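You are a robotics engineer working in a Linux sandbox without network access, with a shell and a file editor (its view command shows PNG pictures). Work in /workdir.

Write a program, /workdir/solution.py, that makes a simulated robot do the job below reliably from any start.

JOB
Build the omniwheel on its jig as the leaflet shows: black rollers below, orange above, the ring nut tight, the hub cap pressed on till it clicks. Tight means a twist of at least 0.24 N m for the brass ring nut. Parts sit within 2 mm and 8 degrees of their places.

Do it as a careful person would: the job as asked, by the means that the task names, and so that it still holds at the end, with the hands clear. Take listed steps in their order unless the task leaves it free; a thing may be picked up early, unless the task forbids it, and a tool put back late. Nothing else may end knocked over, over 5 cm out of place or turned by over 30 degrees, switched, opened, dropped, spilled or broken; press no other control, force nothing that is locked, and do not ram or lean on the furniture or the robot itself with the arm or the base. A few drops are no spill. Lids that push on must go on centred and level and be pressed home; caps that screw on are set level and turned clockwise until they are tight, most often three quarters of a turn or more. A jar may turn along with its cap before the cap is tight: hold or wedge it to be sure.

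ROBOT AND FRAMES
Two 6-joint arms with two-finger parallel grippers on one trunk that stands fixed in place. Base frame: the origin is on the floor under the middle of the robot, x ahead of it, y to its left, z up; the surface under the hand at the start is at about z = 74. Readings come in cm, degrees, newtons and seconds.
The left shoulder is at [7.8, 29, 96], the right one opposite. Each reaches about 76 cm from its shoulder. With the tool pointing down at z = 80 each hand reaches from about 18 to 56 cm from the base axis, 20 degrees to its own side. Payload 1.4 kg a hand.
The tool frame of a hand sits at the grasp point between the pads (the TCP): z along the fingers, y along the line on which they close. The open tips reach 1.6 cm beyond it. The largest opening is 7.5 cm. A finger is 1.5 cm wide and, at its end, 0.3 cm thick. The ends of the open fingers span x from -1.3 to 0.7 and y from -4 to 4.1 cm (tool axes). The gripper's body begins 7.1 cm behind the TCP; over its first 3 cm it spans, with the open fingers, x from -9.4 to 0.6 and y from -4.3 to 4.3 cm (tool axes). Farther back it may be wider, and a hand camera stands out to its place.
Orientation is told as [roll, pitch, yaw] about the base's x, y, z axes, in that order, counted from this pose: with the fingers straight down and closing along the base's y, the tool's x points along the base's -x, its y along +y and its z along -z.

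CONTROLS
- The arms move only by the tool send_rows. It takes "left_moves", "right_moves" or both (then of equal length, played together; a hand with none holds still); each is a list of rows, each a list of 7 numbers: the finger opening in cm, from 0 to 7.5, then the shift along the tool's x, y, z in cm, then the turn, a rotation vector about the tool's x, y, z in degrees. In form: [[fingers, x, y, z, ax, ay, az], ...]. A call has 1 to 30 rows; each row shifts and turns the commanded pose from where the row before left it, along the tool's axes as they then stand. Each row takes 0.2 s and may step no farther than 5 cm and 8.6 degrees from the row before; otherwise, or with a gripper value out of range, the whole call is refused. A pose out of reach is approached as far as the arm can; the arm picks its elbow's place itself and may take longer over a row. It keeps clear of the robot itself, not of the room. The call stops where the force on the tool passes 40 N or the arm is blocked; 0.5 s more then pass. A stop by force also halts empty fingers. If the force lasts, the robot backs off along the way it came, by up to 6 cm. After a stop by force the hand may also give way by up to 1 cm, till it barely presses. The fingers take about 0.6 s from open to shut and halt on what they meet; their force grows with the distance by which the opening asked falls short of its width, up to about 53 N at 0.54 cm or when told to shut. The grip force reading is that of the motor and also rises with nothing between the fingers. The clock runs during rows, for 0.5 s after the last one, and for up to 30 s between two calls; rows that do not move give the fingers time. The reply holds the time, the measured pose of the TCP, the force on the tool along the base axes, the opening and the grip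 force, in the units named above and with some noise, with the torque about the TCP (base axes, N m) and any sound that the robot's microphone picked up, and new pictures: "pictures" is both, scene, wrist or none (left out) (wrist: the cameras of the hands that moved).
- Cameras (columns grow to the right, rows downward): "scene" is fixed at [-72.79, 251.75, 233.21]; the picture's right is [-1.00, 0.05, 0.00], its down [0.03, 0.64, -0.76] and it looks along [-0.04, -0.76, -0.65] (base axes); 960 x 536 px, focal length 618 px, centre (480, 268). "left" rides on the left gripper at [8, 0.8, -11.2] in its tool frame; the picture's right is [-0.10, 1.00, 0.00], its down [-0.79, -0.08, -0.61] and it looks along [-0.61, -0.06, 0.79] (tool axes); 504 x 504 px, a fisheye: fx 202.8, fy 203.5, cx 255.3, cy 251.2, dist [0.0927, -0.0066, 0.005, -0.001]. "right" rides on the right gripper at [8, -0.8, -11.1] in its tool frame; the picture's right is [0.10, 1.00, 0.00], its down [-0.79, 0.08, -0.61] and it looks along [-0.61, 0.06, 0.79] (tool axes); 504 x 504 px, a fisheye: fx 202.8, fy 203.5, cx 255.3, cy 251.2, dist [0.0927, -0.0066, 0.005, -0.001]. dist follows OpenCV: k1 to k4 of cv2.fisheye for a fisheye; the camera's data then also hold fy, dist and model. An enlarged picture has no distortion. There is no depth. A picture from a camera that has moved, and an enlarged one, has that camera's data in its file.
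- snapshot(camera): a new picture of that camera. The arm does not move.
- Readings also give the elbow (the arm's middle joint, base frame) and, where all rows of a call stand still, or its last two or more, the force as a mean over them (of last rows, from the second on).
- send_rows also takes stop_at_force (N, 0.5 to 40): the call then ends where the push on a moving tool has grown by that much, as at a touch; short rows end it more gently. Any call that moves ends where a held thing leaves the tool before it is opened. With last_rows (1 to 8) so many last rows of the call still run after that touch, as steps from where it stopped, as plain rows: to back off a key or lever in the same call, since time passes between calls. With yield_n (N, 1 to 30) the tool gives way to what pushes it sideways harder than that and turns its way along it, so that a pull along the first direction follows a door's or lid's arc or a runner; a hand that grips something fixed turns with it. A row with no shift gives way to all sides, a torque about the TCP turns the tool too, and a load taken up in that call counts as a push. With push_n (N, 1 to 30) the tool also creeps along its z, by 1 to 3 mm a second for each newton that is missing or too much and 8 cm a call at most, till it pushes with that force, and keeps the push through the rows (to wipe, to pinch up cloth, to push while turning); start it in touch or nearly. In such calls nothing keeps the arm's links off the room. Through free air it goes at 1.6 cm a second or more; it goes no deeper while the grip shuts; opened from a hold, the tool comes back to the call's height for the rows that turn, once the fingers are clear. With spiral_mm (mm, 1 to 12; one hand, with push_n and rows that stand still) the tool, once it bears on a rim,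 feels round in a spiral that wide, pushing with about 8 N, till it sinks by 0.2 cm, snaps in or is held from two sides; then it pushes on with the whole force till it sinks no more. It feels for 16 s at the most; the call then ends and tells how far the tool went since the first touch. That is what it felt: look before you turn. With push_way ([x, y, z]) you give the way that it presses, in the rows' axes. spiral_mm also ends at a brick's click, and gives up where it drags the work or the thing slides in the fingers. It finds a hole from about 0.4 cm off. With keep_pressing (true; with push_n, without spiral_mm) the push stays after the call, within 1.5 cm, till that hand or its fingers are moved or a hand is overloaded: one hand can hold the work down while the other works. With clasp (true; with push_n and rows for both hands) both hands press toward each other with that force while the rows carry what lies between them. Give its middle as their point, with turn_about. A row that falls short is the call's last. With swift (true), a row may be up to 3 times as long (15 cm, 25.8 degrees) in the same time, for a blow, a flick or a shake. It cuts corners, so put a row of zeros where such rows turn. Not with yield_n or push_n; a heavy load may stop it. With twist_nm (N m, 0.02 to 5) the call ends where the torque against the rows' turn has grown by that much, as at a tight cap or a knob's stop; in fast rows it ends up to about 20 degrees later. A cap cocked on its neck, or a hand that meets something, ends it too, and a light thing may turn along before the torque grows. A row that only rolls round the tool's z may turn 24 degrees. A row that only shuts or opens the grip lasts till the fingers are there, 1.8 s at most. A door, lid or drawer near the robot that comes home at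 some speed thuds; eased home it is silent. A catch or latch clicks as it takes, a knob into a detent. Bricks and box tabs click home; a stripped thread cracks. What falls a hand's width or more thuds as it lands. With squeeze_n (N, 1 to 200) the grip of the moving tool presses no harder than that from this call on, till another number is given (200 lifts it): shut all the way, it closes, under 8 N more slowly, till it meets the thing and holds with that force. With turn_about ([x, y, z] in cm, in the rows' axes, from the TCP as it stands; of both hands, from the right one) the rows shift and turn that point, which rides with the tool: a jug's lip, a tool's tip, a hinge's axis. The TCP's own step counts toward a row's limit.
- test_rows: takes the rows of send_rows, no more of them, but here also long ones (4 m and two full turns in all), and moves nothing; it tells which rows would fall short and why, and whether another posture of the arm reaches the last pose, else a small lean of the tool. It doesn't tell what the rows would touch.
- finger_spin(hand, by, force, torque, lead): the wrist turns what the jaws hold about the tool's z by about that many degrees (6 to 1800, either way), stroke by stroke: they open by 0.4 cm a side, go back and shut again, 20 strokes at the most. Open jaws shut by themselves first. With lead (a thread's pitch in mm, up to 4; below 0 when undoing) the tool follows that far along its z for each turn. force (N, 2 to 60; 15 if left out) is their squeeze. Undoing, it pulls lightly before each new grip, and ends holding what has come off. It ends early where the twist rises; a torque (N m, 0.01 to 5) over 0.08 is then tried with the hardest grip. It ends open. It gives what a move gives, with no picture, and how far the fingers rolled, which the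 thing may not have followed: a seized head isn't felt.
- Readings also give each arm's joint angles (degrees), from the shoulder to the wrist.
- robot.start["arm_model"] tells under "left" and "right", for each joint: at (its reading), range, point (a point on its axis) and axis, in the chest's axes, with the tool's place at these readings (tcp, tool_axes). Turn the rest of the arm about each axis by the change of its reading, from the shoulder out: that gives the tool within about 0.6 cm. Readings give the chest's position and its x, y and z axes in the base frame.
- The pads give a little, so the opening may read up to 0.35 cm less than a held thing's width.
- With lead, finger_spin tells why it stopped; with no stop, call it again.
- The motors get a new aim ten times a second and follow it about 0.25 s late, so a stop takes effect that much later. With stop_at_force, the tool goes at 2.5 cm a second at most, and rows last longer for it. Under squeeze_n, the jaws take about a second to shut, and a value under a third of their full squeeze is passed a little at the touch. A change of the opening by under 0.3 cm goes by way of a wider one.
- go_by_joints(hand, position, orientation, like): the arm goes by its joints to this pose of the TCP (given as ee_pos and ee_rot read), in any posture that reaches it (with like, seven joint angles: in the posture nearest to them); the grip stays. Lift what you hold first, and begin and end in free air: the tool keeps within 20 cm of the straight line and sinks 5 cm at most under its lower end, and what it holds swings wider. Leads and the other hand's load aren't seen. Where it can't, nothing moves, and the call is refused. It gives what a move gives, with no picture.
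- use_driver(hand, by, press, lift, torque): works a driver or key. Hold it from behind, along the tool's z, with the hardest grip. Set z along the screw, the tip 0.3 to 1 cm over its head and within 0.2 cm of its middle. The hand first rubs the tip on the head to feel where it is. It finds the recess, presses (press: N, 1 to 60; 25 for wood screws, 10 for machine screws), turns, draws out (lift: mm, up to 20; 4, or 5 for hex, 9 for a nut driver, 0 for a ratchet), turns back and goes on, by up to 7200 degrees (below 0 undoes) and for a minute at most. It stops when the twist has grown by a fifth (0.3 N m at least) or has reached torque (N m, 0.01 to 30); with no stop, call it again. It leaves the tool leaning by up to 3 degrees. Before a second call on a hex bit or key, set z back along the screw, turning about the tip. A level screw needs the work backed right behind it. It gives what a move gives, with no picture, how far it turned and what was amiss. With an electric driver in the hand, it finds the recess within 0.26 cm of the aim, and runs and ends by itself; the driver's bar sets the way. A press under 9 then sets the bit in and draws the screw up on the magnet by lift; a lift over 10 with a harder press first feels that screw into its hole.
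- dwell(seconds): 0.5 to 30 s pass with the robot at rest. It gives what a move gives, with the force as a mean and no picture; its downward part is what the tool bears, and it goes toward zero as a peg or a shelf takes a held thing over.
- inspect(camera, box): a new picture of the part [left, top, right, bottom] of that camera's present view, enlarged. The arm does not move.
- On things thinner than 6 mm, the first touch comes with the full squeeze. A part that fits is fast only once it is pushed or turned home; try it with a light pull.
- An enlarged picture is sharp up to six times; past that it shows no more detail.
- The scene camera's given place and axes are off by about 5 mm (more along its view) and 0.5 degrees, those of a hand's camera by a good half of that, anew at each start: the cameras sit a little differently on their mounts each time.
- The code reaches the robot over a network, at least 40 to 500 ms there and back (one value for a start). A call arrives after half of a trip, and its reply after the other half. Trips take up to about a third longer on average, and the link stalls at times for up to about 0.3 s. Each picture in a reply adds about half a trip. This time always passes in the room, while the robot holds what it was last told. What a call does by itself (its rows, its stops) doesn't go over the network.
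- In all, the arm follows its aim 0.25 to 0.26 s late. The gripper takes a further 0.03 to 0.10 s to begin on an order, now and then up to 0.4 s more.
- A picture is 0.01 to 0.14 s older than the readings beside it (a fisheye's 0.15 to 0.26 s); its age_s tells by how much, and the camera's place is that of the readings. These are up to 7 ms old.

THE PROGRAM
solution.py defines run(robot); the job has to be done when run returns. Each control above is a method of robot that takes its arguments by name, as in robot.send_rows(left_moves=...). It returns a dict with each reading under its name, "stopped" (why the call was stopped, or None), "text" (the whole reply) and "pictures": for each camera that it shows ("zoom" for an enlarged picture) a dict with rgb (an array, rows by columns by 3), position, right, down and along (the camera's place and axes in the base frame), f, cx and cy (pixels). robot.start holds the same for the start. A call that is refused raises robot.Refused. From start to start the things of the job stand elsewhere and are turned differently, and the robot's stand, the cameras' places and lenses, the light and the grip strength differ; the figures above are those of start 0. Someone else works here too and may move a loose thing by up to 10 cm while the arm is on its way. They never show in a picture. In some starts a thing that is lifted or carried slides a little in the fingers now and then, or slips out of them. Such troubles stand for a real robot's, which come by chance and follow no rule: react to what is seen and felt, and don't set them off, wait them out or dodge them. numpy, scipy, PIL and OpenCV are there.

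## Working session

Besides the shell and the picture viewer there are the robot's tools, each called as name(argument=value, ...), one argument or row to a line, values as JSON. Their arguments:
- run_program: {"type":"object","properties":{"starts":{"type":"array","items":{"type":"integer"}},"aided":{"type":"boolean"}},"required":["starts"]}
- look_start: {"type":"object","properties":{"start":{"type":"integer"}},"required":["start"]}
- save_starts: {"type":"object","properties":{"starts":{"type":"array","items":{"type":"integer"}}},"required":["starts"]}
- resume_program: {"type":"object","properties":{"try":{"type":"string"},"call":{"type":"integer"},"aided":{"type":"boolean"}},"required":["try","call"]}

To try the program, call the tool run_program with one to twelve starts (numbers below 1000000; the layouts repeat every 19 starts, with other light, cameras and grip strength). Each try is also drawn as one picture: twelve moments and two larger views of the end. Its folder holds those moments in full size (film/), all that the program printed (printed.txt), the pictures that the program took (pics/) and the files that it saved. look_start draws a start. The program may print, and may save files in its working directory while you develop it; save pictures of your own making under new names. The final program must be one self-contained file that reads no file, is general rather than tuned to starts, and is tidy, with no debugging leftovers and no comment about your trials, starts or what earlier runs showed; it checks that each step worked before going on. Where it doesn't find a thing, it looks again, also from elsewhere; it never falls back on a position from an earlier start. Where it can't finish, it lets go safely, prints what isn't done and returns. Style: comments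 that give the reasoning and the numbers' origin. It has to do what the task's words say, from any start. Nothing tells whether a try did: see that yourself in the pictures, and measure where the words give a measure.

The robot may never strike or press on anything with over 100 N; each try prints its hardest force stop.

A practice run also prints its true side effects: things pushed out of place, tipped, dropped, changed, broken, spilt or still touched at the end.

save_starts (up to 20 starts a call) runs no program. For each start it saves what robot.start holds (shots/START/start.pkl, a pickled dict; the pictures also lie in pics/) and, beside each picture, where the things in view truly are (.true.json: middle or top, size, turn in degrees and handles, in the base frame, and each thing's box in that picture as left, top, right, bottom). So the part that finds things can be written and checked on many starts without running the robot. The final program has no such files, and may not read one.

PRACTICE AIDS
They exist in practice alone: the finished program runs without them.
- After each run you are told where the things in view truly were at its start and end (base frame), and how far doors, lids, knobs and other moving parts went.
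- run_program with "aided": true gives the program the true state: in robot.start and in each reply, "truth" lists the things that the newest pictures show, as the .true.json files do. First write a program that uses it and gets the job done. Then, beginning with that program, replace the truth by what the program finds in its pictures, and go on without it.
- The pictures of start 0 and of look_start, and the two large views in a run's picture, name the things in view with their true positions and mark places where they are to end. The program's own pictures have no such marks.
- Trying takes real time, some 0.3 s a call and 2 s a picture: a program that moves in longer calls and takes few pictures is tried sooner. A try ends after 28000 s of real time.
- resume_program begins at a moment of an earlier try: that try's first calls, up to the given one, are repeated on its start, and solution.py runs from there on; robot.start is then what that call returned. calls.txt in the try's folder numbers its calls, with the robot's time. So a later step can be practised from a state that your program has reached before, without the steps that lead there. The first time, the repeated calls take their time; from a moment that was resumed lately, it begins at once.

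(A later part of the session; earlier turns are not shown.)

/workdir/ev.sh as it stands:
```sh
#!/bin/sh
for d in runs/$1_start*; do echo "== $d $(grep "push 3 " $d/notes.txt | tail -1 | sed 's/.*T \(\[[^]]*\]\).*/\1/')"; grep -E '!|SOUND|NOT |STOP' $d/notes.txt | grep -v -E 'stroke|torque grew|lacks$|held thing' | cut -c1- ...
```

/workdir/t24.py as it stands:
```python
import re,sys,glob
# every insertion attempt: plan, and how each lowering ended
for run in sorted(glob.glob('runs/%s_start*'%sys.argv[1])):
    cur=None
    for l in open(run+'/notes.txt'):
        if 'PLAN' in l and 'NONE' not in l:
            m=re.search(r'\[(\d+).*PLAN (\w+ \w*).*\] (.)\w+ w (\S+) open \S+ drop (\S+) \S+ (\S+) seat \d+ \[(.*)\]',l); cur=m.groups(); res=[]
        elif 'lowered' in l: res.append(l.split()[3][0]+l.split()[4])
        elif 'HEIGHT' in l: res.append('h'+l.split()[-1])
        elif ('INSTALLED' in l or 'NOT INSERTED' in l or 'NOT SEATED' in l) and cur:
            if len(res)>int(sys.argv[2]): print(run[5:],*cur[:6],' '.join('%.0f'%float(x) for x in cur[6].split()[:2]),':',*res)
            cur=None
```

run_program(
  starts=[119,120,121,122,123,124,125,126,128,146,135,136],
)

```text
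start 119: the program ran to its end; ended at 1625 s after 748 calls; force stops 0; side effects: none; picture: runs/040_start119/film.png
truly, at the start (base frame, cm): wheel hub middle [60.3, -17.8, 78.2], turned -55.0 degrees; grey lower disc middle [60.6, 43.5, 74.6], turned -123.0 degrees; white middle disc middle [60.1, 23.9, 75.1], turned -88.0 degrees; blue top disc middle [62.1, -2.2, 75.3], turned -91.0 degrees; black barrel roller middle [39.9, 6.6, 75.0], turned 76.0 degrees; black barrel roller middle [38.5, 17.4, 75.0], turned -94.0 degrees; black barrel roller middle [57.6, 12.0, 75.0], turned -99.0 degrees; black barrel roller middle [73.6, 32.4, 75.0], turned -16.0 degrees; black barrel roller middle [48.8, 14.5, 75.8], turned -45.0 degrees; black barrel roller middle [49.0, -0.6, 75.1], turned 76.0 degrees; orange barrel roller middle [51.8, 7.5, 75.8], turned 129.0 degrees; orange barrel roller middle [67.4, -21.6, 75.0], turned -117.0 degrees; orange barrel roller middle [37.5, 1.2, 75.0], turned -85.0 degrees; orange barrel roller middle [44.1, -25.5, 75.0], turned -70.0 degrees; orange barrel roller middle [38.0, -7.4, 75.0], turned -107.0 degrees; orange barrel roller middle [63.8, 5.8, 75.0], turned -8.0 degrees
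truly, at the end (base frame, cm): wheel hub middle [48.0, 10.0, 80.6], turned -32.0 degrees; grey lower disc middle [48.0, 10.0, 77.7], turned -151.0 degrees; white middle disc middle [48.0, 10.0, 79.5], turned -91.0 degrees; blue top disc middle [48.0, 10.0, 81.8], turned -151.0 degrees; black barrel roller middle [44.6, 12.0, 78.2], turned -121.0 degrees; black barrel roller middle [44.6, 8.0, 78.2], turned -61.0 degrees; black barrel roller middle [51.5, 11.9, 78.2], turned -61.0 degrees; black barrel roller middle [51.4, 8.0, 78.2], turned 59.0 degrees; black barrel roller middle [48.0, 6.0, 78.2], turned 179.0 degrees; black barrel roller middle [48.1, 14.0, 78.2], turned 179.0 degrees; orange barrel roller middle [44.0, 10.1, 80.4], turned 88.0 degrees; orange barrel roller middle [50.1, 13.4, 80.4], turned 149.0 degrees; orange barrel roller middle [46.1, 13.5, 80.4], turned 28.0 degrees; orange barrel roller middle [49.9, 6.4, 80.4], turned 28.0 degrees; orange barrel roller middle [45.9, 6.6, 80.4], turned 148.0 degrees; orange barrel roller middle [52.0, 9.9, 80.4], turned 88.0 degrees
The omniwheel is built: all parts sit, the ring nut is tight and the hub cap is on.

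start 120: the program ran to its end; ended at 1483 s after 801 calls; force stops 0; side effects: none; picture: runs/040_start120/film.png
truly, at the start (base frame, cm): wheel hub middle [54.7, -33.8, 78.2], turned 177.0 degrees; grey lower disc middle [67.7, 21.4, 74.6], turned 89.0 degrees; white middle disc middle [64.0, 6.1, 75.1], turned -83.0 degrees; blue top disc middle [59.3, -14.4, 75.3], turned -59.0 degrees; black barrel roller middle [39.6, -9.7, 75.0], turned -122.0 degrees; black barrel roller middle [52.4, -3.5, 75.8], turned 151.0 degrees; black barrel roller middle [69.5, -6.3, 75.0], turned 71.0 degrees; black barrel roller middle [36.4, -0.9, 75.0], turned 144.0 degrees; black barrel roller middle [48.6, -9.8, 75.8], turned -50.0 degrees; black barrel roller middle [27.4, 13.0, 75.0], turned -152.0 degrees; orange barrel roller middle [42.8, 5.0, 75.0], turned -74.0 degrees; orange barrel roller middle [40.1, -15.0, 75.0], turned -17.0 degrees; orange barrel roller middle [61.6, -29.3, 75.0], turned -168.0 degrees; orange barrel roller middle [27.5, 0.4, 75.0], turned 90.0 degrees; orange barrel roller middle [34.7, -23.8, 75.0], turned -149.0 degrees; orange barrel roller middle [58.5, -24.7, 75.0], turned -15.0 degrees
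truly, at the end (base frame, cm): wheel hub middle [48.0, -5.0, 80.6], turned -92.0 degrees; grey lower disc middle [48.0, -5.0, 77.7], turned 26.0 degrees; white middle disc middle [48.0, -5.0, 79.5], turned -94.0 degrees; blue top disc middle [48.0, -5.0, 81.8], turned -34.0 degrees; black barrel roller middle [51.3, -7.3, 78.2], turned -124.0 degrees; black barrel roller middle [44.4, -6.8, 78.2], turned 116.0 degrees; black barrel roller middle [47.7, -9.0, 78.2], turned -4.0 degrees; black barrel roller middle [44.7, -2.8, 78.2], turned 56.0 degrees; orange barrel roller middle [46.2, -1.4, 80.4], turned 26.0 degrees; orange barrel roller middle [44.0, -4.8, 80.4], turned 86.0 degrees; orange barrel roller middle [52.0, -5.4, 80.3], turned -94.0 degrees; orange barrel roller middle [49.7, -8.6, 80.3], turned -154.0 degrees; orange barrel roller middle [45.8, -8.3, 80.4], turned 146.0 degrees; orange barrel roller middle [50.3, -1.7, 80.3], turned -34.0 degrees; brass ring nut middle [48.0, -5.0, 83.5], turned -25.0 degrees; red hub cap middle [48.0, -5.0, 84.9], turned 61.0 degrees
The omniwheel is built: all parts sit, the ring nut is tight and the hub cap is on.

start 121: the program ran to its end; ended at 1515 s after 787 calls; force stops 0; side effects: none; picture: runs/040_start121/film.png
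truly, at the start (base frame, cm): wheel hub middle [38.5, 22.1, 78.2], turned 79.0 degrees; grey lower disc middle [74.8, 28.8, 74.6], turned 168.0 degrees; white middle disc middle [61.5, 16.5, 75.1], turned -90.0 degrees; blue top disc middle [65.9, -9.1, 75.3], turned 103.0 degrees; black barrel roller middle [55.9, 25.8, 75.0], turned 136.0 degrees; black barrel roller middle [63.0, 1.3, 75.0], turned -29.0 degrees; black barrel roller middle [36.7, 29.5, 75.0], turned 41.0 degrees; black barrel roller middle [61.5, 27.3, 75.0], turned 161.0 degrees; black barrel roller middle [63.8, 5.9, 75.0], turned 16.0 degrees; black barrel roller middle [41.1, -4.4, 75.0], turned 1.0 degrees; orange barrel roller middle [51.4, -34.7, 75.0], turned 163.0 degrees; orange barrel roller middle [33.7, -8.2, 75.0], turned 161.0 degrees; orange barrel roller middle [53.1, 12.0, 75.0], turned -26.0 degrees; orange barrel roller middle [43.7, 13.0, 75.0], turned -174.0 degrees; orange barrel roller middle [36.8, 9.8, 75.0], turned 136.0 degrees; orange barrel roller middle [56.9, -20.7, 75.0], turned 44.0 degrees
truly, at the end (base frame, cm): grey lower disc middle [48.0, 5.0, 77.7], turned 86.0 degrees; white middle disc middle [48.0, 5.0, 79.5], turned -94.0 degrees; blue top disc middle [48.0, 5.0, 81.8], turned 146.0 degrees; black barrel roller middle [44.4, 3.2, 78.2], turned 116.0 degrees; black barrel roller middle [48.2, 9.0, 78.2], turned -4.0 degrees; black barrel roller middle [51.6, 6.7, 78.2], turned 116.0 degrees; black barrel roller middle [51.3, 2.7, 78.2], turned 56.0 degrees; black barrel roller middle [47.7, 1.0, 78.2], turned -4.0 degrees; orange barrel roller middle [49.7, 1.4, 80.4], turned -155.0 degrees; orange barrel roller middle [45.8, 1.7, 80.4], turned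 145.0 degrees; orange barrel roller middle [52.0, 4.7, 80.4], turned -95.0 degrees; orange barrel roller middle [46.3, 8.6, 80.4], turned -154.0 degrees; orange barrel roller middle [44.0, 5.3, 80.4], turned 86.0 degrees; orange barrel roller middle [50.3, 8.3, 80.4], turned 146.0 degrees; brass ring nut middle [48.0, 5.0, 83.5], turned -160.0 degrees; red hub cap middle [48.0, 5.0, 84.9], turned 122.0 degrees
The omniwheel is built: all parts sit, the ring nut is tight and the hub cap is on.

start 122: the program ran to its end; ended at 1293 s after 729 calls; force stops 0; side effects: none; picture: runs/040_start122/film.png
truly, at the start (base frame, cm): wheel hub middle [57.1, 8.7, 78.2], turned -46.0 degrees; grey lower disc middle [67.4, 36.3, 74.6], turned 2.0 degrees; white middle disc middle [67.5, 13.3, 75.1], turned -102.0 degrees; blue top disc middle [64.2, -2.4, 75.3], turned 145.0 degrees; black barrel roller middle [38.2, 17.9, 75.0], turned -59.0 degrees; black barrel roller middle [41.7, 37.7, 75.0], turned -11.0 degrees; black barrel roller middle [53.8, -4.6, 75.0], turned -29.0 degrees; black barrel roller middle [47.2, 9.6, 75.8], turned 82.0 degrees; black barrel roller middle [31.5, 28.8, 75.0], turned 53.0 degrees; black barrel roller middle [37.8, 3.6, 75.0], turned 95.0 degrees; orange barrel roller middle [43.5, -3.3, 75.0], turned -131.0 degrees; orange barrel roller middle [57.7, -36.9, 75.0], turned -95.0 degrees; orange barrel roller middle [35.3, -5.9, 75.0], turned 18.0 degrees; orange barrel roller middle [33.6, -18.3, 75.0], turned 158.0 degrees; orange barrel roller middle [30.3, 7.5, 75.0], turned 39.0 degrees; orange barrel roller middle [34.8, -24.1, 75.0], turned -83.0 degrees
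truly, at the end (base frame, cm): wheel hub middle [48.0, 5.0, 80.6], turned -92.0 degrees; grey lower disc middle [48.0, 5.0, 77.7], turned -92.0 degrees; white middle disc middle [48.0, 5.0, 79.5], turned -92.0 degrees; blue top disc middle [48.0, 5.0, 81.8], turned 148.0 degrees; black barrel roller middle [48.2, 9.0, 78.2], turned -2.0 degrees; black barrel roller middle [47.9, 1.0, 78.2], turned -2.0 degrees; black barrel roller middle [51.3, 2.8, 78.2], turned 58.0 degrees; black barrel roller middle [44.5, 3.1, 78.2], turned 117.0 degrees; black barrel roller middle [44.6, 7.2, 78.2], turned -122.0 degrees; orange barrel roller middle [49.8, 1.4, 80.3], turned -152.0 degrees; orange barrel roller middle [52.0, 4.8, 80.3], turned 88.0 degrees; orange barrel roller middle [45.8, 1.6, 80.4], turned -33.0 degrees; orange barrel roller middle [50.2, 8.4, 80.3], turned 148.0 degrees; orange barrel roller middle [44.0, 5.2, 80.4], turned -93.0 degrees; orange barrel roller middle [46.2, 8.6, 80.4], turned 28.0 degrees; brass ring nut middle [48.0, 5.0, 83.5], turned 178.0 degrees
The omniwheel is built: all parts sit, the ring nut is tight and the hub cap is on.

start 123: the program ran to its end; ended at 1385 s after 776 calls; force stops 0; side effects: none; picture: runs/040_start123/film.png
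truly, at the start (base frame, cm): wheel hub middle [37.7, 11.8, 78.2], turned -112.0 degrees; grey lower disc middle [66.5, 34.3, 74.6], turned 90.0 degrees; white middle disc middle [58.7, 22.6, 75.1], turned 3.0 degrees; blue top disc middle [59.5, 2.8, 75.3], turned -113.0 degrees; black barrel roller middle [68.4, 26.2, 75.0], turned 49.0 degrees; black barrel roller middle [61.8, 13.3, 75.0], turned -73.0 degrees; black barrel roller middle [57.5, 38.0, 75.0], turned -137.0 degrees; black barrel roller middle [69.5, 5.9, 75.0], turned 142.0 degrees; black barrel roller middle [35.2, 3.5, 75.0], turned -157.0 degrees; black barrel roller middle [28.7, 24.5, 75.0], turned 104.0 degrees; orange barrel roller middle [31.9, 13.2, 75.0], turned 81.0 degrees; orange barrel roller middle [51.5, -22.7, 75.0], turned -145.0 degrees; orange barrel roller middle [74.1, -17.4, 75.0], turned 132.0 degrees; orange barrel roller middle [70.6, 17.5, 75.0], turned 79.0 degrees; orange barrel roller middle [62.1, -9.0, 75.0], turned 120.0 degrees; orange barrel roller middle [37.9, -2.7, 75.0], turned -154.0 degrees
truly, at the end (base frame, cm): grey lower disc middle [48.0, 10.0, 77.7], turned 87.0 degrees; white middle disc middle [48.0, 10.0, 79.5], turned -33.0 degrees; blue top disc middle [48.0, 10.0, 81.8], turned -92.0 degrees; black barrel roller middle [51.4, 7.9, 78.2], turned 56.0 degrees; black barrel roller middle [47.8, 6.0, 78.2], turned -3.0 degrees; black barrel roller middle [44.5, 8.1, 78.2], turned 117.0 degrees; black barrel roller middle [51.6, 11.7, 78.2], turned 117.0 degrees; black barrel roller middle [48.2, 14.0, 78.2], turned 177.0 degrees; black barrel roller middle [44.7, 12.1, 78.2], turned -124.0 degrees; orange barrel roller middle [46.2, 13.5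, 80.4], turned -153.0 degrees; orange barrel roller middle [45.9, 6.6, 80.4], turned 148.0 degrees; orange barrel roller middle [52.0, 9.8, 80.3], turned -92.0 degrees; orange barrel roller middle [49.9, 6.5, 80.3], turned 28.0 degrees; orange barrel roller middle [50.2, 13.3, 80.3], turned 147.0 degrees; orange barrel roller middle [44.0, 10.2, 80.4], turned 87.0 degrees; brass ring nut middle [48.0, 10.0, 83.5], turned -101.0 degrees
The omniwheel is built: all parts sit, the ring nut is tight and the hub cap is on.

start 124: the program ran to its end; ended at 1485 s after 764 calls; force stops 0; side effects: none; picture: runs/040_start124/film.png
truly, at the start (base frame, cm): wheel hub middle [55.7, -22.5, 78.2], turned 12.0 degrees; grey lower disc middle [60.3, 22.2, 74.6], turned -75.0 degrees; white middle disc middle [28.6, 3.2, 75.1], turned 77.0 degrees; blue top disc middle [66.8, -0.4, 75.3], turned -118.0 degrees; black barrel roller middle [37.1, 19.4, 75.0], turned 61.0 degrees; black barrel roller middle [71.2, 21.6, 75.0], turned -32.0 degrees; black barrel roller middle [36.5, 24.7, 75.0], turned 99.0 degrees; black barrel roller middle [41.1, 31.2, 75.0], turned 32.0 degrees; black barrel roller middle [59.6, 5.6, 75.0], turned 106.0 degrees; black barrel roller middle [71.5, 33.9, 75.0], turned 158.0 degrees; orange barrel roller middle [38.2, 6.8, 75.0], turned -65.0 degrees; orange barrel roller middle [31.1, -11.2, 75.0], turned -62.0 degrees; orange barrel roller middle [59.8, -16.9, 75.0], turned 70.0 degrees; orange barrel roller middle [60.0, 10.0, 75.0], turned -85.0 degrees; orange barrel roller middle [36.2, 12.7, 75.0], turned 91.0 degrees; orange barrel roller middle [58.7, -11.9, 75.0], turned -26.0 degrees
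truly, at the end (base frame, cm): wheel hub middle [48.0, 10.0, 80.6], turned 88.0 degrees; grey lower disc middle [48.0, 10.0, 77.7], turned -91.0 degrees; white middle disc middle [48.0, 10.0, 79.5], turned 88.0 degrees; blue top disc middle [48.0, 10.0, 81.8], turned -92.0 degrees; black barrel roller middle [47.9, 6.0, 78.2], turned -1.0 degrees; black barrel roller middle [51.5, 11.9, 78.2], turned -61.0 degrees; black barrel roller middle [44.6, 12.1, 78.2], turned -121.0 degrees; black barrel roller middle [48.1, 14.0, 78.2], turned -1.0 degrees; black barrel roller middle [44.5, 8.1, 78.2], turned 118.0 degrees; black barrel roller middle [51.4, 7.9, 78.2], turned -121.0 degrees; orange barrel roller middle [44.0, 10.2, 80.3], turned -92.0 degrees; orange barrel roller middle [45.8, 6.6, 80.3], turned 148.0 degrees; orange barrel roller middle [49.8, 6.4, 80.4], turned 27.0 degrees; orange barrel roller middle [52.0, 9.8, 80.4], turned -92.0 degrees; orange barrel roller middle [46.1, 13.5, 80.3], turned -152.0 degrees; orange barrel roller middle [50.1, 13.4, 80.4], turned -32.0 degrees
The omniwheel is built: all parts sit, the ring nut is tight and the hub cap is on.

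start 125: the program ran to its end; ended at 1521 s after 756 calls; force stops 0; side effects: none; picture: runs/040_start125/film.png
truly, at the start (base frame, cm): wheel hub middle [39.2, 18.4, 78.2], turned 170.0 degrees; grey lower disc middle [64.6, 34.4, 74.6], turned -86.0 degrees; white middle disc middle [60.3, 19.4, 75.1], turned -86.0 degrees; blue top disc middle [58.7, -3.7, 75.3], turned -179.0 degrees; black barrel roller middle [55.6, 37.8, 75.0], turned -110.0 degrees; black barrel roller middle [70.1, 11.4, 75.0], turned -47.0 degrees; black barrel roller middle [47.0, 14.0, 75.8], turned 29.0 degrees; black barrel roller middle [39.0, 41.5, 75.0], turned 88.0 degrees; black barrel roller middle [56.0, 31.2, 75.0], turned -139.0 degrees; black barrel roller middle [64.5, 9.0, 75.0], turned -100.0 degrees; orange barrel roller middle [68.7, -2.9, 75.0], turned 41.0 degrees; orange barrel roller middle [37.7, -10.6, 75.0], turned 159.0 degrees; orange barrel roller middle [62.0, -27.8, 75.0], turned 173.0 degrees; orange barrel roller middle [55.4, -21.9, 75.0], turned 102.0 degrees; orange barrel roller middle [58.3, 8.9, 75.0], turned -133.0 degrees; orange barrel roller middle [60.1, -12.8, 75.0], turned -90.0 degrees
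truly, at the end (base frame, cm): wheel hub middle [48.0, 10.0, 80.6], turned -152.0 degrees; grey lower disc middle [48.0, 10.0, 77.7], turned -93.0 degrees; white middle disc middle [48.0, 10.0, 79.5], turned -93.0 degrees; blue top disc middle [48.0, 10.0, 81.8], turned -153.0 degrees; black barrel roller middle [47.8, 6.0, 78.2], turned -3.0 degrees; black barrel roller middle [44.7, 12.2, 78.2], turned 56.0 degrees; black barrel roller middle [48.2, 14.0, 78.2], turned 177.0 degrees; black barrel roller middle [44.5, 8.2, 78.2], turned -63.0 degrees; orange barrel roller middle [52.0, 9.7, 80.4], turned -93.0 degrees; orange barrel roller middle [44.0, 10.2, 80.4], turned 87.0 degrees; orange barrel roller middle [49.8, 6.4, 80.4], turned -153.0 degrees; orange barrel roller middle [50.2, 13.3, 80.4], turned 146.0 degrees; orange barrel roller middle [46.3, 13.6, 80.4], turned -153.0 degrees; orange barrel roller middle [45.8, 6.7, 80.4], turned -33.0 degrees; brass ring nut middle [48.0, 10.0, 83.5], turned 112.0 degrees; red hub cap middle [48.0, 10.0, 84.9], turned 106.0 degrees
The omniwheel is built: all parts sit, the ring nut is tight and the hub cap is on.

start 126: the program ran to its end; ended at 1807 s after 912 calls; force stops 0; side effects: none; picture: runs/040_start126/film.png
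truly, at the start (base frame, cm): wheel hub middle [37.5, 15.1, 78.2], turned -14.0 degrees; grey lower disc middle [71.2, 33.6, 74.6], turned 165.0 degrees; white middle disc middle [67.4, 16.8, 75.1], turned -87.0 degrees; blue top disc middle [71.3, -4.0, 75.3], turned 151.0 degrees; black barrel roller middle [45.9, 7.8, 75.0], turned 157.0 degrees; black barrel roller middle [51.7, -4.5, 75.0], turned 39.0 degrees; black barrel roller middle [69.1, 7.4, 75.0], turned -35.0 degrees; black barrel roller middle [43.4, 14.8, 75.0], turned -89.0 degrees; black barrel roller middle [59.5, -3.1, 75.0], turned -162.0 degrees; black barrel roller middle [40.5, 23.1, 75.0], turned 40.0 degrees; orange barrel roller middle [45.5, -0.7, 75.0], turned -54.0 degrees; orange barrel roller middle [65.6, -20.6, 75.0], turned -80.0 degrees; orange barrel roller middle [44.1, -15.3, 75.0], turned -68.0 degrees; orange barrel roller middle [47.9, -32.0, 75.0], turned 12.0 degrees; orange barrel roller middle [56.7, -30.6, 75.0], turned 54.0 degrees; orange barrel roller middle [38.5, -18.8, 75.0], turned -99.0 degrees
truly, at the end (base frame, cm): grey lower disc middle [53.0, 5.0, 77.7], turned 147.0 degrees; white middle disc middle [53.0, 5.0, 79.5], turned -93.0 degrees; blue top disc middle [53.0, 5.0, 81.8], turned 145.0 degrees; black barrel roller middle [49.5, 3.2, 78.2], turned 117.0 degrees; black barrel roller middle [52.8, 1.0, 78.2], turned -2.0 degrees; black barrel roller middle [56.6, 6.8, 78.2], turned -63.0 degrees; black barrel roller middle [49.7, 7.2, 78.2], turned -123.0 degrees; black barrel roller middle [56.3, 2.8, 78.2], turned 57.0 degrees; orange barrel roller middle [49.0, 5.2, 80.3], turned -93.0 degrees; orange barrel roller middle [57.0, 4.7,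 80.4], turned 87.0 degrees; orange barrel roller middle [51.2, 8.6, 80.3], turned 27.0 degrees; orange barrel roller middle [54.8, 1.4, 80.4], turned 27.0 degrees; orange barrel roller middle [55.2, 8.3, 80.3], turned 147.0 degrees; orange barrel roller middle [50.8, 1.7, 80.4], turned 147.0 degrees; brass ring nut middle [53.0, 5.0, 83.5], turned -178.0 degrees; red hub cap middle [53.0, 5.0, 84.9], turned 116.0 degrees
The omniwheel is built: all parts sit, the ring nut is tight and the hub cap is on.

start 128: the program ran to its end; ended at 1269 s after 709 calls; force stops 0; side effects: none; picture: runs/040_start128/film.png
truly, at the start (base frame, cm): wheel hub middle [62.7, -23.7, 78.2], turned -18.0 degrees; grey lower disc middle [65.0, 39.6, 74.6], turned 107.0 degrees; white middle disc middle [65.3, 14.1, 75.1], turned -76.0 degrees; blue top disc middle [63.1, -1.8, 75.3], turned -28.0 degrees; black barrel roller middle [47.6, 39.7, 75.0], turned -43.0 degrees; black barrel roller middle [45.1, 31.9, 75.4], turned -73.0 degrees; black barrel roller middle [39.0, 10.8, 75.0], turned 172.0 degrees; black barrel roller middle [55.2, 18.9, 75.0], turned -138.0 degrees; black barrel roller middle [39.3, 19.8, 75.0], turned -55.0 degrees; black barrel roller middle [33.2, 18.0, 75.0], turned -140.0 degrees; orange barrel roller middle [53.2, 2.6, 75.0], turned -14.0 degrees; orange barrel roller middle [34.1, -18.6, 75.0], turned 49.0 degrees; orange barrel roller middle [57.3, -12.1, 75.0], turned -85.0 degrees; orange barrel roller middle [32.9, 11.2, 75.0], turned -115.0 degrees; orange barrel roller middle [33.2, -10.5, 75.0], turned -17.0 degrees; orange barrel roller middle [53.0, -22.4, 75.0], turned 160.0 degrees
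truly, at the end (base frame, cm): wheel hub middle [48.0, 10.0, 80.6], turned 28.0 degrees; grey lower disc middle [48.0, 10.0, 77.7], turned 89.0 degrees; white middle disc middle [48.0, 10.0, 79.5], turned -92.0 degrees; blue top disc middle [48.0, 10.0, 81.8], turned -31.0 degrees; black barrel roller middle [48.0, 14.0, 78.2], turned -1.0 degrees; black barrel roller middle [47.9, 6.0, 78.2], turned 179.0 degrees; black barrel roller middle [51.4, 7.9, 78.2], turned -121.0 degrees; black barrel roller middle [44.5, 8.1, 78.2], turned -60.0 degrees; black barrel roller middle [44.6, 12.0, 78.2], turned -121.0 degrees; orange barrel roller middle [50.1, 13.4, 80.4], turned -32.0 degrees; orange barrel roller middle [49.9, 6.5, 80.4], turned 28.0 degrees; orange barrel roller middle [52.0, 9.8, 80.4], turned -92.0 degrees; orange barrel roller middle [44.0, 10.1, 80.4], turned -92.0 degrees; orange barrel roller middle [45.9, 6.6, 80.4], turned -32.0 degrees; orange barrel roller middle [46.1, 13.5, 80.4], turned -152.0 degrees; brass ring nut middle [48.0, 10.0, 83.5], turned -95.0 degrees
The omniwheel is built: all parts sit, the ring nut is tight and the hub cap is on.

start 146: the program ran to its end; ended at 1186 s after 623 calls; force stops 1, the hardest at 40 N; side effects: none; picture: runs/040_start146/film.png
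truly, at the start (base frame, cm): wheel hub middle [36.9, 13.4, 78.2], turned -46.0 degrees; grey lower disc middle [61.7, 38.0, 74.6], turned -160.0 degrees; white middle disc middle [59.5, 16.0, 75.1], turned 5.0 degrees; blue top disc middle [60.4, -3.3, 75.3], turned -81.0 degrees; black barrel roller middle [30.1, 15.2, 75.0], turned 131.0 degrees; black barrel roller middle [40.0, 22.3, 75.0], turned 101.0 degrees; black barrel roller middle [44.4, 19.6, 75.0], turned -86.0 degrees; black barrel roller middle [38.6, 27.7, 75.0], turned 27.0 degrees; black barrel roller middle [39.1, -2.0, 75.0], turned 83.0 degrees; orange barrel roller middle [41.4, 5.9, 75.0], turned -80.0 degrees; orange barrel roller middle [70.7, -0.7, 75.0], turned 117.0 degrees; orange barrel roller middle [47.9, -14.2, 76.0], turned -45.0 degrees; orange barrel roller middle [39.3, -19.8, 75.0], turned -78.0 degrees; orange barrel roller middle [38.2, -7.6, 75.0], turned -67.0 degrees; brass ring nut middle [38.6, 6.6, 74.4], turned -22.0 degrees; red hub cap middle [58.7, -18.5, 74.6], turned -124.0 degrees
truly, at the end (base frame, cm): wheel hub middle [48.0, 9.9, 80.6], turned -30.0 degrees; grey lower disc middle [48.0, 9.9, 77.7], turned -149.0 degrees; white middle disc middle [59.5, 16.0, 75.1], turned 5.0 degrees; blue top disc middle [60.4, -3.3, 75.3], turned -81.0 degrees; black barrel roller middle [44.6, 7.9, 78.2], turned 121.0 degrees; black barrel roller middle [47.9, 13.9, 78.2], turned -179.0 degrees; black barrel roller middle [48.1, 5.9, 78.2], turned 1.0 degrees; black barrel roller middle [44.5, 11.9, 78.2], turned 62.0 degrees; black barrel roller middle [57.1, 5.2, 75.1], turned 86.0 degrees; orange barrel roller middle [69.3, 7.3, 75.0], turned -131.0 degrees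; orange barrel roller middle [41.4, 5.9, 75.0], turned -80.0 degrees; orange barrel roller middle [70.7, -0.7, 75.0], turned 117.0 degrees; orange barrel roller middle [47.9, -14.2, 76.0], turned -45.0 degrees; orange barrel roller middle [39.3, -19.8, 75.0], turned -78.0 degrees; orange barrel roller middle [38.2, -7.6, 75.0], turned -67.0 degrees; brass ring nut middle [38.6, 6.6, 74.4], turned -22.0 degrees
Stopped: the black roller won't go in
Not fitted: black roller, white disc, orange roller, blue disc, ring nut, hub cap

start 135: the program ran to its end; ended at 1496 s after 745 calls; force stops 0; side effects: none; picture: runs/040_start135/film.png
truly, at the start (base frame, cm): wheel hub middle [57.5, 32.5, 78.2], turned 17.0 degrees; grey lower disc middle [72.9, 36.1, 74.6], turned -141.0 degrees; white middle disc middle [61.1, 18.4, 75.1], turned 6.0 degrees; blue top disc middle [35.6, 0.4, 75.3], turned 39.0 degrees; black barrel roller middle [32.0, 11.0, 75.0], turned -56.0 degrees; black barrel roller middle [52.1, 7.3, 75.8], turned -111.0 degrees; black barrel roller middle [36.2, 27.6, 75.0], turned -134.0 degrees; black barrel roller middle [59.2, 4.8, 75.0], turned 26.0 degrees; black barrel roller middle [67.2, -1.3, 75.0], turned 144.0 degrees; black barrel roller middle [30.6, 21.4, 75.0], turned 136.0 degrees; orange barrel roller middle [56.6, -20.1, 75.0], turned 110.0 degrees; orange barrel roller middle [57.0, -3.3, 75.0], turned -61.0 degrees; orange barrel roller middle [39.4, -22.5, 75.0], turned 125.0 degrees; orange barrel roller middle [50.9, -12.7, 75.8], turned -8.0 degrees; orange barrel roller middle [47.2, 9.1, 75.8], turned 134.0 degrees; orange barrel roller middle [25.3, -7.8, 75.0], turned -128.0 degrees
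truly, at the end (base frame, cm): wheel hub middle [48.0, 5.0, 80.6], turned 28.0 degrees; grey lower disc middle [48.0, 5.0, 77.7], turned -152.0 degrees; white middle disc middle [48.0, 5.0, 79.5], turned -33.0 degrees; blue top disc middle [48.0, 5.0, 81.8], turned 27.0 degrees; black barrel roller middle [47.8, 1.0, 78.2], turned 177.0 degrees; black barrel roller middle [44.4, 3.2, 78.2], turned -63.0 degrees; black barrel roller middle [44.6, 7.1, 78.2], turned 58.0 degrees; black barrel roller middle [51.6, 6.8, 78.2], turned -62.0 degrees; black barrel roller middle [51.4, 2.9, 78.2], turned -122.0 degrees; black barrel roller middle [48.2, 9.0, 78.2], turned 178.0 degrees; orange barrel roller middle [52.0, 4.8, 80.4], turned 87.0 degrees; orange barrel roller middle [50.2, 8.4, 80.4], turned -33.0 degrees; orange barrel roller middle [46.3, 8.5, 80.4], turned -153.0 degrees; orange barrel roller middle [49.8, 1.4, 80.4], turned 27.0 degrees; orange barrel roller middle [44.0, 5.2, 80.4], turned 86.0 degrees; orange barrel roller middle [45.8, 1.7, 80.4], turned 147.0 degrees
The omniwheel is built: all parts sit, the ring nut is tight and the hub cap is on.

start 136: the program ran to its end; ended at 1552 s after 788 calls; force stops 0; side effects: none; picture: runs/040_start136/film.png
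truly, at the start (base frame, cm): wheel hub middle [60.9, 13.0, 78.2], turned -122.0 degrees; grey lower disc middle [69.4, 39.4, 74.6], turned 130.0 degrees; white middle disc middle [61.0, 22.8, 75.1], turned -98.0 degrees; blue top disc middle [37.5, -25.1, 75.3], turned 18.0 degrees; black barrel roller middle [48.7, 5.3, 75.8], turned 129.0 degrees; black barrel roller middle [40.9, 27.5, 75.4], turned -37.0 degrees; black barrel roller middle [52.4, 9.9, 75.8], turned -154.0 degrees; black barrel roller middle [29.7, 30.8, 75.0], turned -28.0 degrees; black barrel roller middle [41.2, 33.1, 75.1], turned -177.0 degrees; black barrel roller middle [63.1, 2.5, 75.0], turned 100.0 degrees; orange barrel roller middle [67.3, 9.5, 75.0], turned 68.0 degrees; orange barrel roller middle [57.7, 3.6, 75.0], turned 15.0 degrees; orange barrel roller middle [35.9, 7.9, 75.0], turned 116.0 degrees; orange barrel roller middle [66.3, -3.8, 75.0], turned -28.0 degrees; orange barrel roller middle [36.6, -15.4, 75.0], turned -121.0 degrees; orange barrel roller middle [39.8, -2.7, 75.0], turned 149.0 degrees
truly, at the end (base frame, cm): wheel hub middle [48.0, 10.0, 80.6], turned -92.0 degrees; grey lower disc middle [48.0, 10.0, 77.7], turned 147.0 degrees; white middle disc middle [48.0, 10.0, 79.5], turned -153.0 degrees; blue top disc middle [48.0, 10.0, 81.8], turned 87.0 degrees; black barrel roller middle [44.4, 8.2, 78.2], turned 117.0 degrees; black barrel roller middle [48.1, 14.0, 78.2], turned 177.0 degrees; black barrel roller middle [44.6, 12.2, 78.2], turned 58.0 degrees; black barrel roller middle [47.8, 6.1, 78.2], turned 178.0 degrees; black barrel roller middle [51.5, 11.9, 78.2], turned 117.0 degrees; orange barrel roller middle [50.1, 13.4, 80.3],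 turned -33.0 degrees; orange barrel roller middle [46.2, 13.6, 80.4], turned 27.0 degrees; orange barrel roller middle [44.0, 10.3, 80.4], turned 87.0 degrees; orange barrel roller middle [52.0, 9.9, 80.3], turned 87.0 degrees; orange barrel roller middle [49.8, 6.5, 80.3], turned -153.0 degrees; orange barrel roller middle [45.8, 6.7, 80.4], turned 147.0 degrees; brass ring nut middle [48.0, 10.0, 83.5], turned 13.0 degrees
The omniwheel is built: all parts sit, the ring nut is tight and the hub cap is on.
```

```bash
cd /workdir && ./ev.sh 040 | head -150
```

```text
== runs/040_start119 [-0.05 -0.04  0.53]
[740 1607] SOUND heard snap;
== runs/040_start120 [ 0.01 -0.01  0.5 ]
[308 539] !lineup none;[385 667] !nopick;[516 903] !NOT INSERTED;[793 1467] SOUND heard snap;
== runs/040_start121 [-0.12 -0.12  0.5 ]
[307 539] !lineup none;[541 968] !NOT INSERTED;[779 1499] SOUND heard snap;
== runs/040_start122 [0.09 0.   0.51]
[697 1243] !short;[699 1244] !short;[700 1245] !short;[700 1245] !nopick;[720 1278] SOUND heard snap;
== runs/040_start123 [0.13 0.08 0.54]
[528 891] !lineup none;[530 895] !lineup none;[530 895] !NOT INSERTED;[768 1371] SOUND heard snap;
== runs/040_start124 [-0.03  0.06  0.55]
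[756 1468] SOUND heard snap;
== runs/040_start125 [-0.07 -0.15  0.6 ]
[519 969] !SLIPPED [41.73 4.54 83.09] 0.69;[748 1505] SOUND heard snap;
== runs/040_start126 [ 0.12 -0.06  0.52]
[156 275] !short;[159 277] !short;[160 278] !short;[160 278] !nopick;[162 281] !short;[165 283] !short;[166 285] !short;[166 285] !nopick;[543 1009] !doubt orange roller 5 0.18 0.4 [ 0.53 -0.46 0.11 0.03 0.28 3.26];[543 1009] !right_wheel;[551 1025] !doubt orange roller 5 0.15 0.29 [ 0.13 -0.09 0.46 0.09 10.49 -2.76;[564 1052] NOT SEATED orange roller;[904 1789] SOUND heard snap;
== runs/040_start128 [-0.07 -0.13  0.53]
[455 738] !NOT INSERTED;[701 1255] SOUND heard snap;
== runs/040_start135 [ 0.07 -0.04  0.54]
[343 646] !SLIPPED [52.59 7.74 89.21] 3.93;[737 1478] SOUND heard snap;
== runs/040_start136 [-0.05 -0.21  0.5 ]
[514 952] !nopick;[780 1535] SOUND heard snap;
== runs/040_start146 
[132 193] STOPPED stopped in row 9 (left hand): the force on the tool passed ;[312 518] !SLIPPED [53.28 5.43 82.41] 0.06;[326 541] !nopick;[334 563] !nopick;[340 578] !nopick;[359 607] !nopick;[367 629] !nopick;[375 652] !nopick;[383 674] !nopick;[391 697] !nopick;[397 712] !nopick;[401 718] !nopick;[405 724] !nopick;[467 814] !nopick;[475 836] !nopick;[488 858] !nopick;[494 873] !nopick;[500 886] !nopick;[504 893] !nopick;[510 908] !nopick;[525 938] !nopick;[533 960] !nopick;[541 983] !nopick;[547 998] !nopick;[553 1013] !nopick;[561 1036] !nopick;[567 1050] !nopick;[571 1057] !nopick;[574 1062] !nopick;[586 1083] !nopick;[594 1105] !nopick;[602 1128] !nopick;[608 1143] !nopick;[614 1158] !nopick;[622 1180] !nopick;
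040_start124 139 black roller l 2.0 0.22 p-0/r-36 -3 2 : F0.74 F0.75 F0.79 T0.27 h0.29
040_start126 105 grey disc l 5.71 0.0 p42/r0 0 0 : T0.0 hinf T0.06 hinf T-0.08 h0.03
```

```bash
cd /workdir && wc runs/040_start146/notes.txt && cat runs/040_start146/printed.txt | tail -20 && cat src/i_job.py
```

```text
  612 10188 55225 runs/040_start146/notes.txt
Stopped: the black roller won't go in
Not fitted: black roller, white disc, orange roller, blue disc, ring nut, hub cap


# ---------------------------------------------------------------- taking parts and setting them down

SQUEEZE = 20        # ample for parts that weigh under 1 N
SLOWLY = 0.3        # cm a row: at this speed, meeting the table or the work is a light touch
IN_HAND = np.array([0.3, 0.04, 0.3, 3, 6, 2])       # how far a held part may be off its planned pose, in tool axes
ON_THE_WORK = np.array([0.3, 0.3, 0.3, 5, 5, 5])
READY_SPOT = np.array([36, 0, TABLE_Z])             # both hands can stand upright here and turn every way


class Handler(Cell):

    def lose(self, thing, near):
        """Forgets where the thing was and looks for it round this point."""
        self.things.remove(thing)
        known = len(self.things)
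        self.search_near([thing.kind], near)
        for found in self.things[known:]:
            found.tried_grips = thing.tried_grips[-1:]

    def confirm(self, thing):
        """Looks whether the thing is still in its place, and searches round about if it isn't."""
        arm = self.nearer_arm(thing.middle)
        there = self.refine(arm, self.look(arm, thing.middle, thing.kind.shape.radius + 2, 24, screens=self.bodies(thing)), thing)
        if not there:
            self.lose(thing, thing.middle)
        return there

    def pick_up(self, thing, pick):
        """False if the last look finds the thing moved, or if the fingers don't close on it as planned."""
        arm, planned = pick.arm, thing.pose
        arm.opening = pick.opening
        self.travel(arm, raised(pick.tool, HOVER), descent=1)
        thing.tried_grips.append(pick.grip)
        if not self.refine(arm, arm.zoom((thing.middle, thing.kind.shape.radius + 1.5)), thing):
            return False
        thing.pose = most_like(thing.pose @ thing.kind.turns, planned)
        moved = difference(planned, thing.pose)
        if norm(moved[:3]) > 1.1 or norm(moved[3:]) > 10:      # more than a sighting errs, so the planned clearances are void
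            return False
        tool = thing.pose @ inv(planned) @ pick.tool
        arm.settle(raised(tool, 1.7), 0.15)
        if arm.settle(tool, 0.1, SLOWLY) > 0.3:
            return False
        arm.set_fingers(0, squeeze_n=SQUEEZE)
        if not -0.4 < arm.gap - pick.grip.width < 0.25:         # the pads give by up to 0.35 cm
            arm.set_fingers(pick.opening)
            return False
        self.held, self.in_hand, self.grip = thing, inv(pick.grip.tool), pick.grip
        arm.burden = thing.kind.weight
        if norm(thing.lean) > 6:
            # It may be wedged. Set level, if the hand has room for that, it comes away without taking anything along.
            level = nudged(thing.pose, [0, 0, 0, *-thing.lean]) @ inv(thing.pose) @ tool
            if posture_costs(arm, level[None], 1.3)[0] < np.inf and palm_cost(self, level, self.bodies()) < 5:
                tool = level
            for height in (0.3, 1.3):
                arm.glide(raised(tool, height), SLOWLY, swing=3)
        return True

    def let_go(self, arm):
        arm.set_fingers(self.grip.width + (LET_GO if self.held.kind.shape is ROLLER else 1.4))
        self.held.pose, self.held.covariance = arm.pose @ self.in_hand, np.diag(ON_THE_WORK ** 2)
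        self.held, arm.burden = None, 0.0
        # Leaning fingers that rose straight up would hook the part, so they first draw back along their length.
        arm.glide(arm.pose @ shift(z=-1.3))

    def free_spots(self, thing):
        """A few places with room all round, near the spot that suits both hands best; the more upright, the better."""
        looks = thing.kind.looks[:thing.kind.looks.index(thing.look) + 1]
        ways = [(rz(yaw) @ look.poses[0], 45 * rank + 10 * (abs(yaw) > 45))
                for rank, look in enumerate(looks[-2:]) for yaw in (-100, -40, 0, 40, 100)]
        size = norm(apply(looks[-1].poses[0], thing.kind.shape.edges[:, :3])[:, :2]).max()
        room = GRID_STEP * cv2.distanceTransform(np.uint8(self.roof(thing) < 0.1), cv2.DIST_L2, 5) + 1.5 - size
        costs = 0.25 * norm(GRID - READY_SPOT) + 1.5 * np.maximum(4 - room, 0)
        # Not in a tight spot, at the table's near edge, or where it would hinder the work on the jig.
        costs[(room < 1.2) | (GRID[..., 0] < 27 + size) | (norm(GRID - self.jig.pose[:3, 3]) < 10 + size)] = 99
        seats, seat_costs = [], []
        for _ in range(6):
            spot = GRID.reshape(-1, 3)[costs.argmin()]
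            seats += [shift(*spot) @ pose for pose, _ in ways]
            seat_costs += [costs.min() + cost for _, cost in ways]
            costs[norm(GRID - spot) < 8] = 99
        return Target(seats, seat_costs, HOVER, (0.0, 1.0))

    def set_down(self, arm, place):
        thing = self.held
        self.travel(arm, raised(place.tool, place.drop + 1.2), descent=1)
        arm.glide(raised(place.tool, place.drop - 0.1), SLOWLY)
        self.check_held(arm)
        self.let_go(arm)
        thing.pose, thing.laid_ready, thing.tried_grips = place.pose, True, []

    def put_away(self, arm):
        """Lays the held part on a free spot: level, or as it hangs if it has turned too far in the fingers for that."""
        spots = self.free_spots(self.held)
        _, place = best_place(self, arm, self.held, Grip(inv(self.in_hand), self.grip.width), spots, ANY_COST)
        if place is None:
            spot = spots.seats[0][:3, 3]
            tool = shift(*spot) @ tool_turn(heading_to(arm, spot), 20)
            place = Place(tool, self.lift_needed(arm, tool) - HEADROOM + 0.3, 0, spots.seats[0])
        self.set_down(arm, place)

    def draw_near(self, thing):
        """Presses lightly on a part that is beyond the grip's reach and draws it toward the shoulder."""
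        reach = reach_over(self, thing)
        if reach is None:
            return False
        (arm, tool, beyond), planned = reach, thing.middle
        arm.opening = 0
        self.travel(arm, raised(tool, 1.2), descent=1)
        self.refine(arm, arm.zoom((thing.middle, thing.kind.shape.radius + 1.5)), thing)
        if norm(thing.middle - planned) > 1:
            return True
        tool, inward = shift(*(thing.middle - planned)) @ tool, unit((arm.base - planned) * [1, 1, 0])
        stroke = 4 * inward
        if thing.kind.shape is ROLLER:
            # Across its axis it rolls, at half the finger's speed; the stroke ends before the tip is over its crest.
            axis = thing.pose[:3, 0]
            across = 2 * max(beyond - 0.3, 0)
            stroke = across * inward + (4 - across) * (axis @ inward) * axis
        arm.settle(raised(tool, 0.4), 0.15)
        arm.glide(tool, press=2)
        arm.glide(shift(*stroke) @ tool, stride=0.4, press=2)
        arm.glide(raised(arm.pose, 1.5))
        thing.pose, thing.covariance = shift(*stroke / 2) @ thing.pose, np.diag(ON_THE_TABLE ** 2)
        return True

    def move_aside(self, thing, depth=0):
        """Lays the thing on a free spot, or takes a step toward that. False if nothing can be done."""
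        distance = norm((thing.middle - self.nearer_arm(thing.middle).base)[:2])
        # Near the end of the reach only the fingertips get at a part, and each grip that fails pushes it farther off.
        if thing.tried_grips and distance > 60 and self.draw_near(thing):
            thing.tried_grips = []
            return True
        spots = self.free_spots(thing)
        plan = make_plan(self, thing, spots, ANY_COST)
        if plan:
            if self.pick_up(thing, plan[0]):
                self.set_down(self.working, plan[1])
            return True
        blocker = in_the_way(self, thing, spots) if depth < 2 else None
        if blocker and (not self.confirm(blocker) or self.move_aside(blocker, depth + 1)):
            return True
        return distance > 45 and self.draw_near(thing)
```

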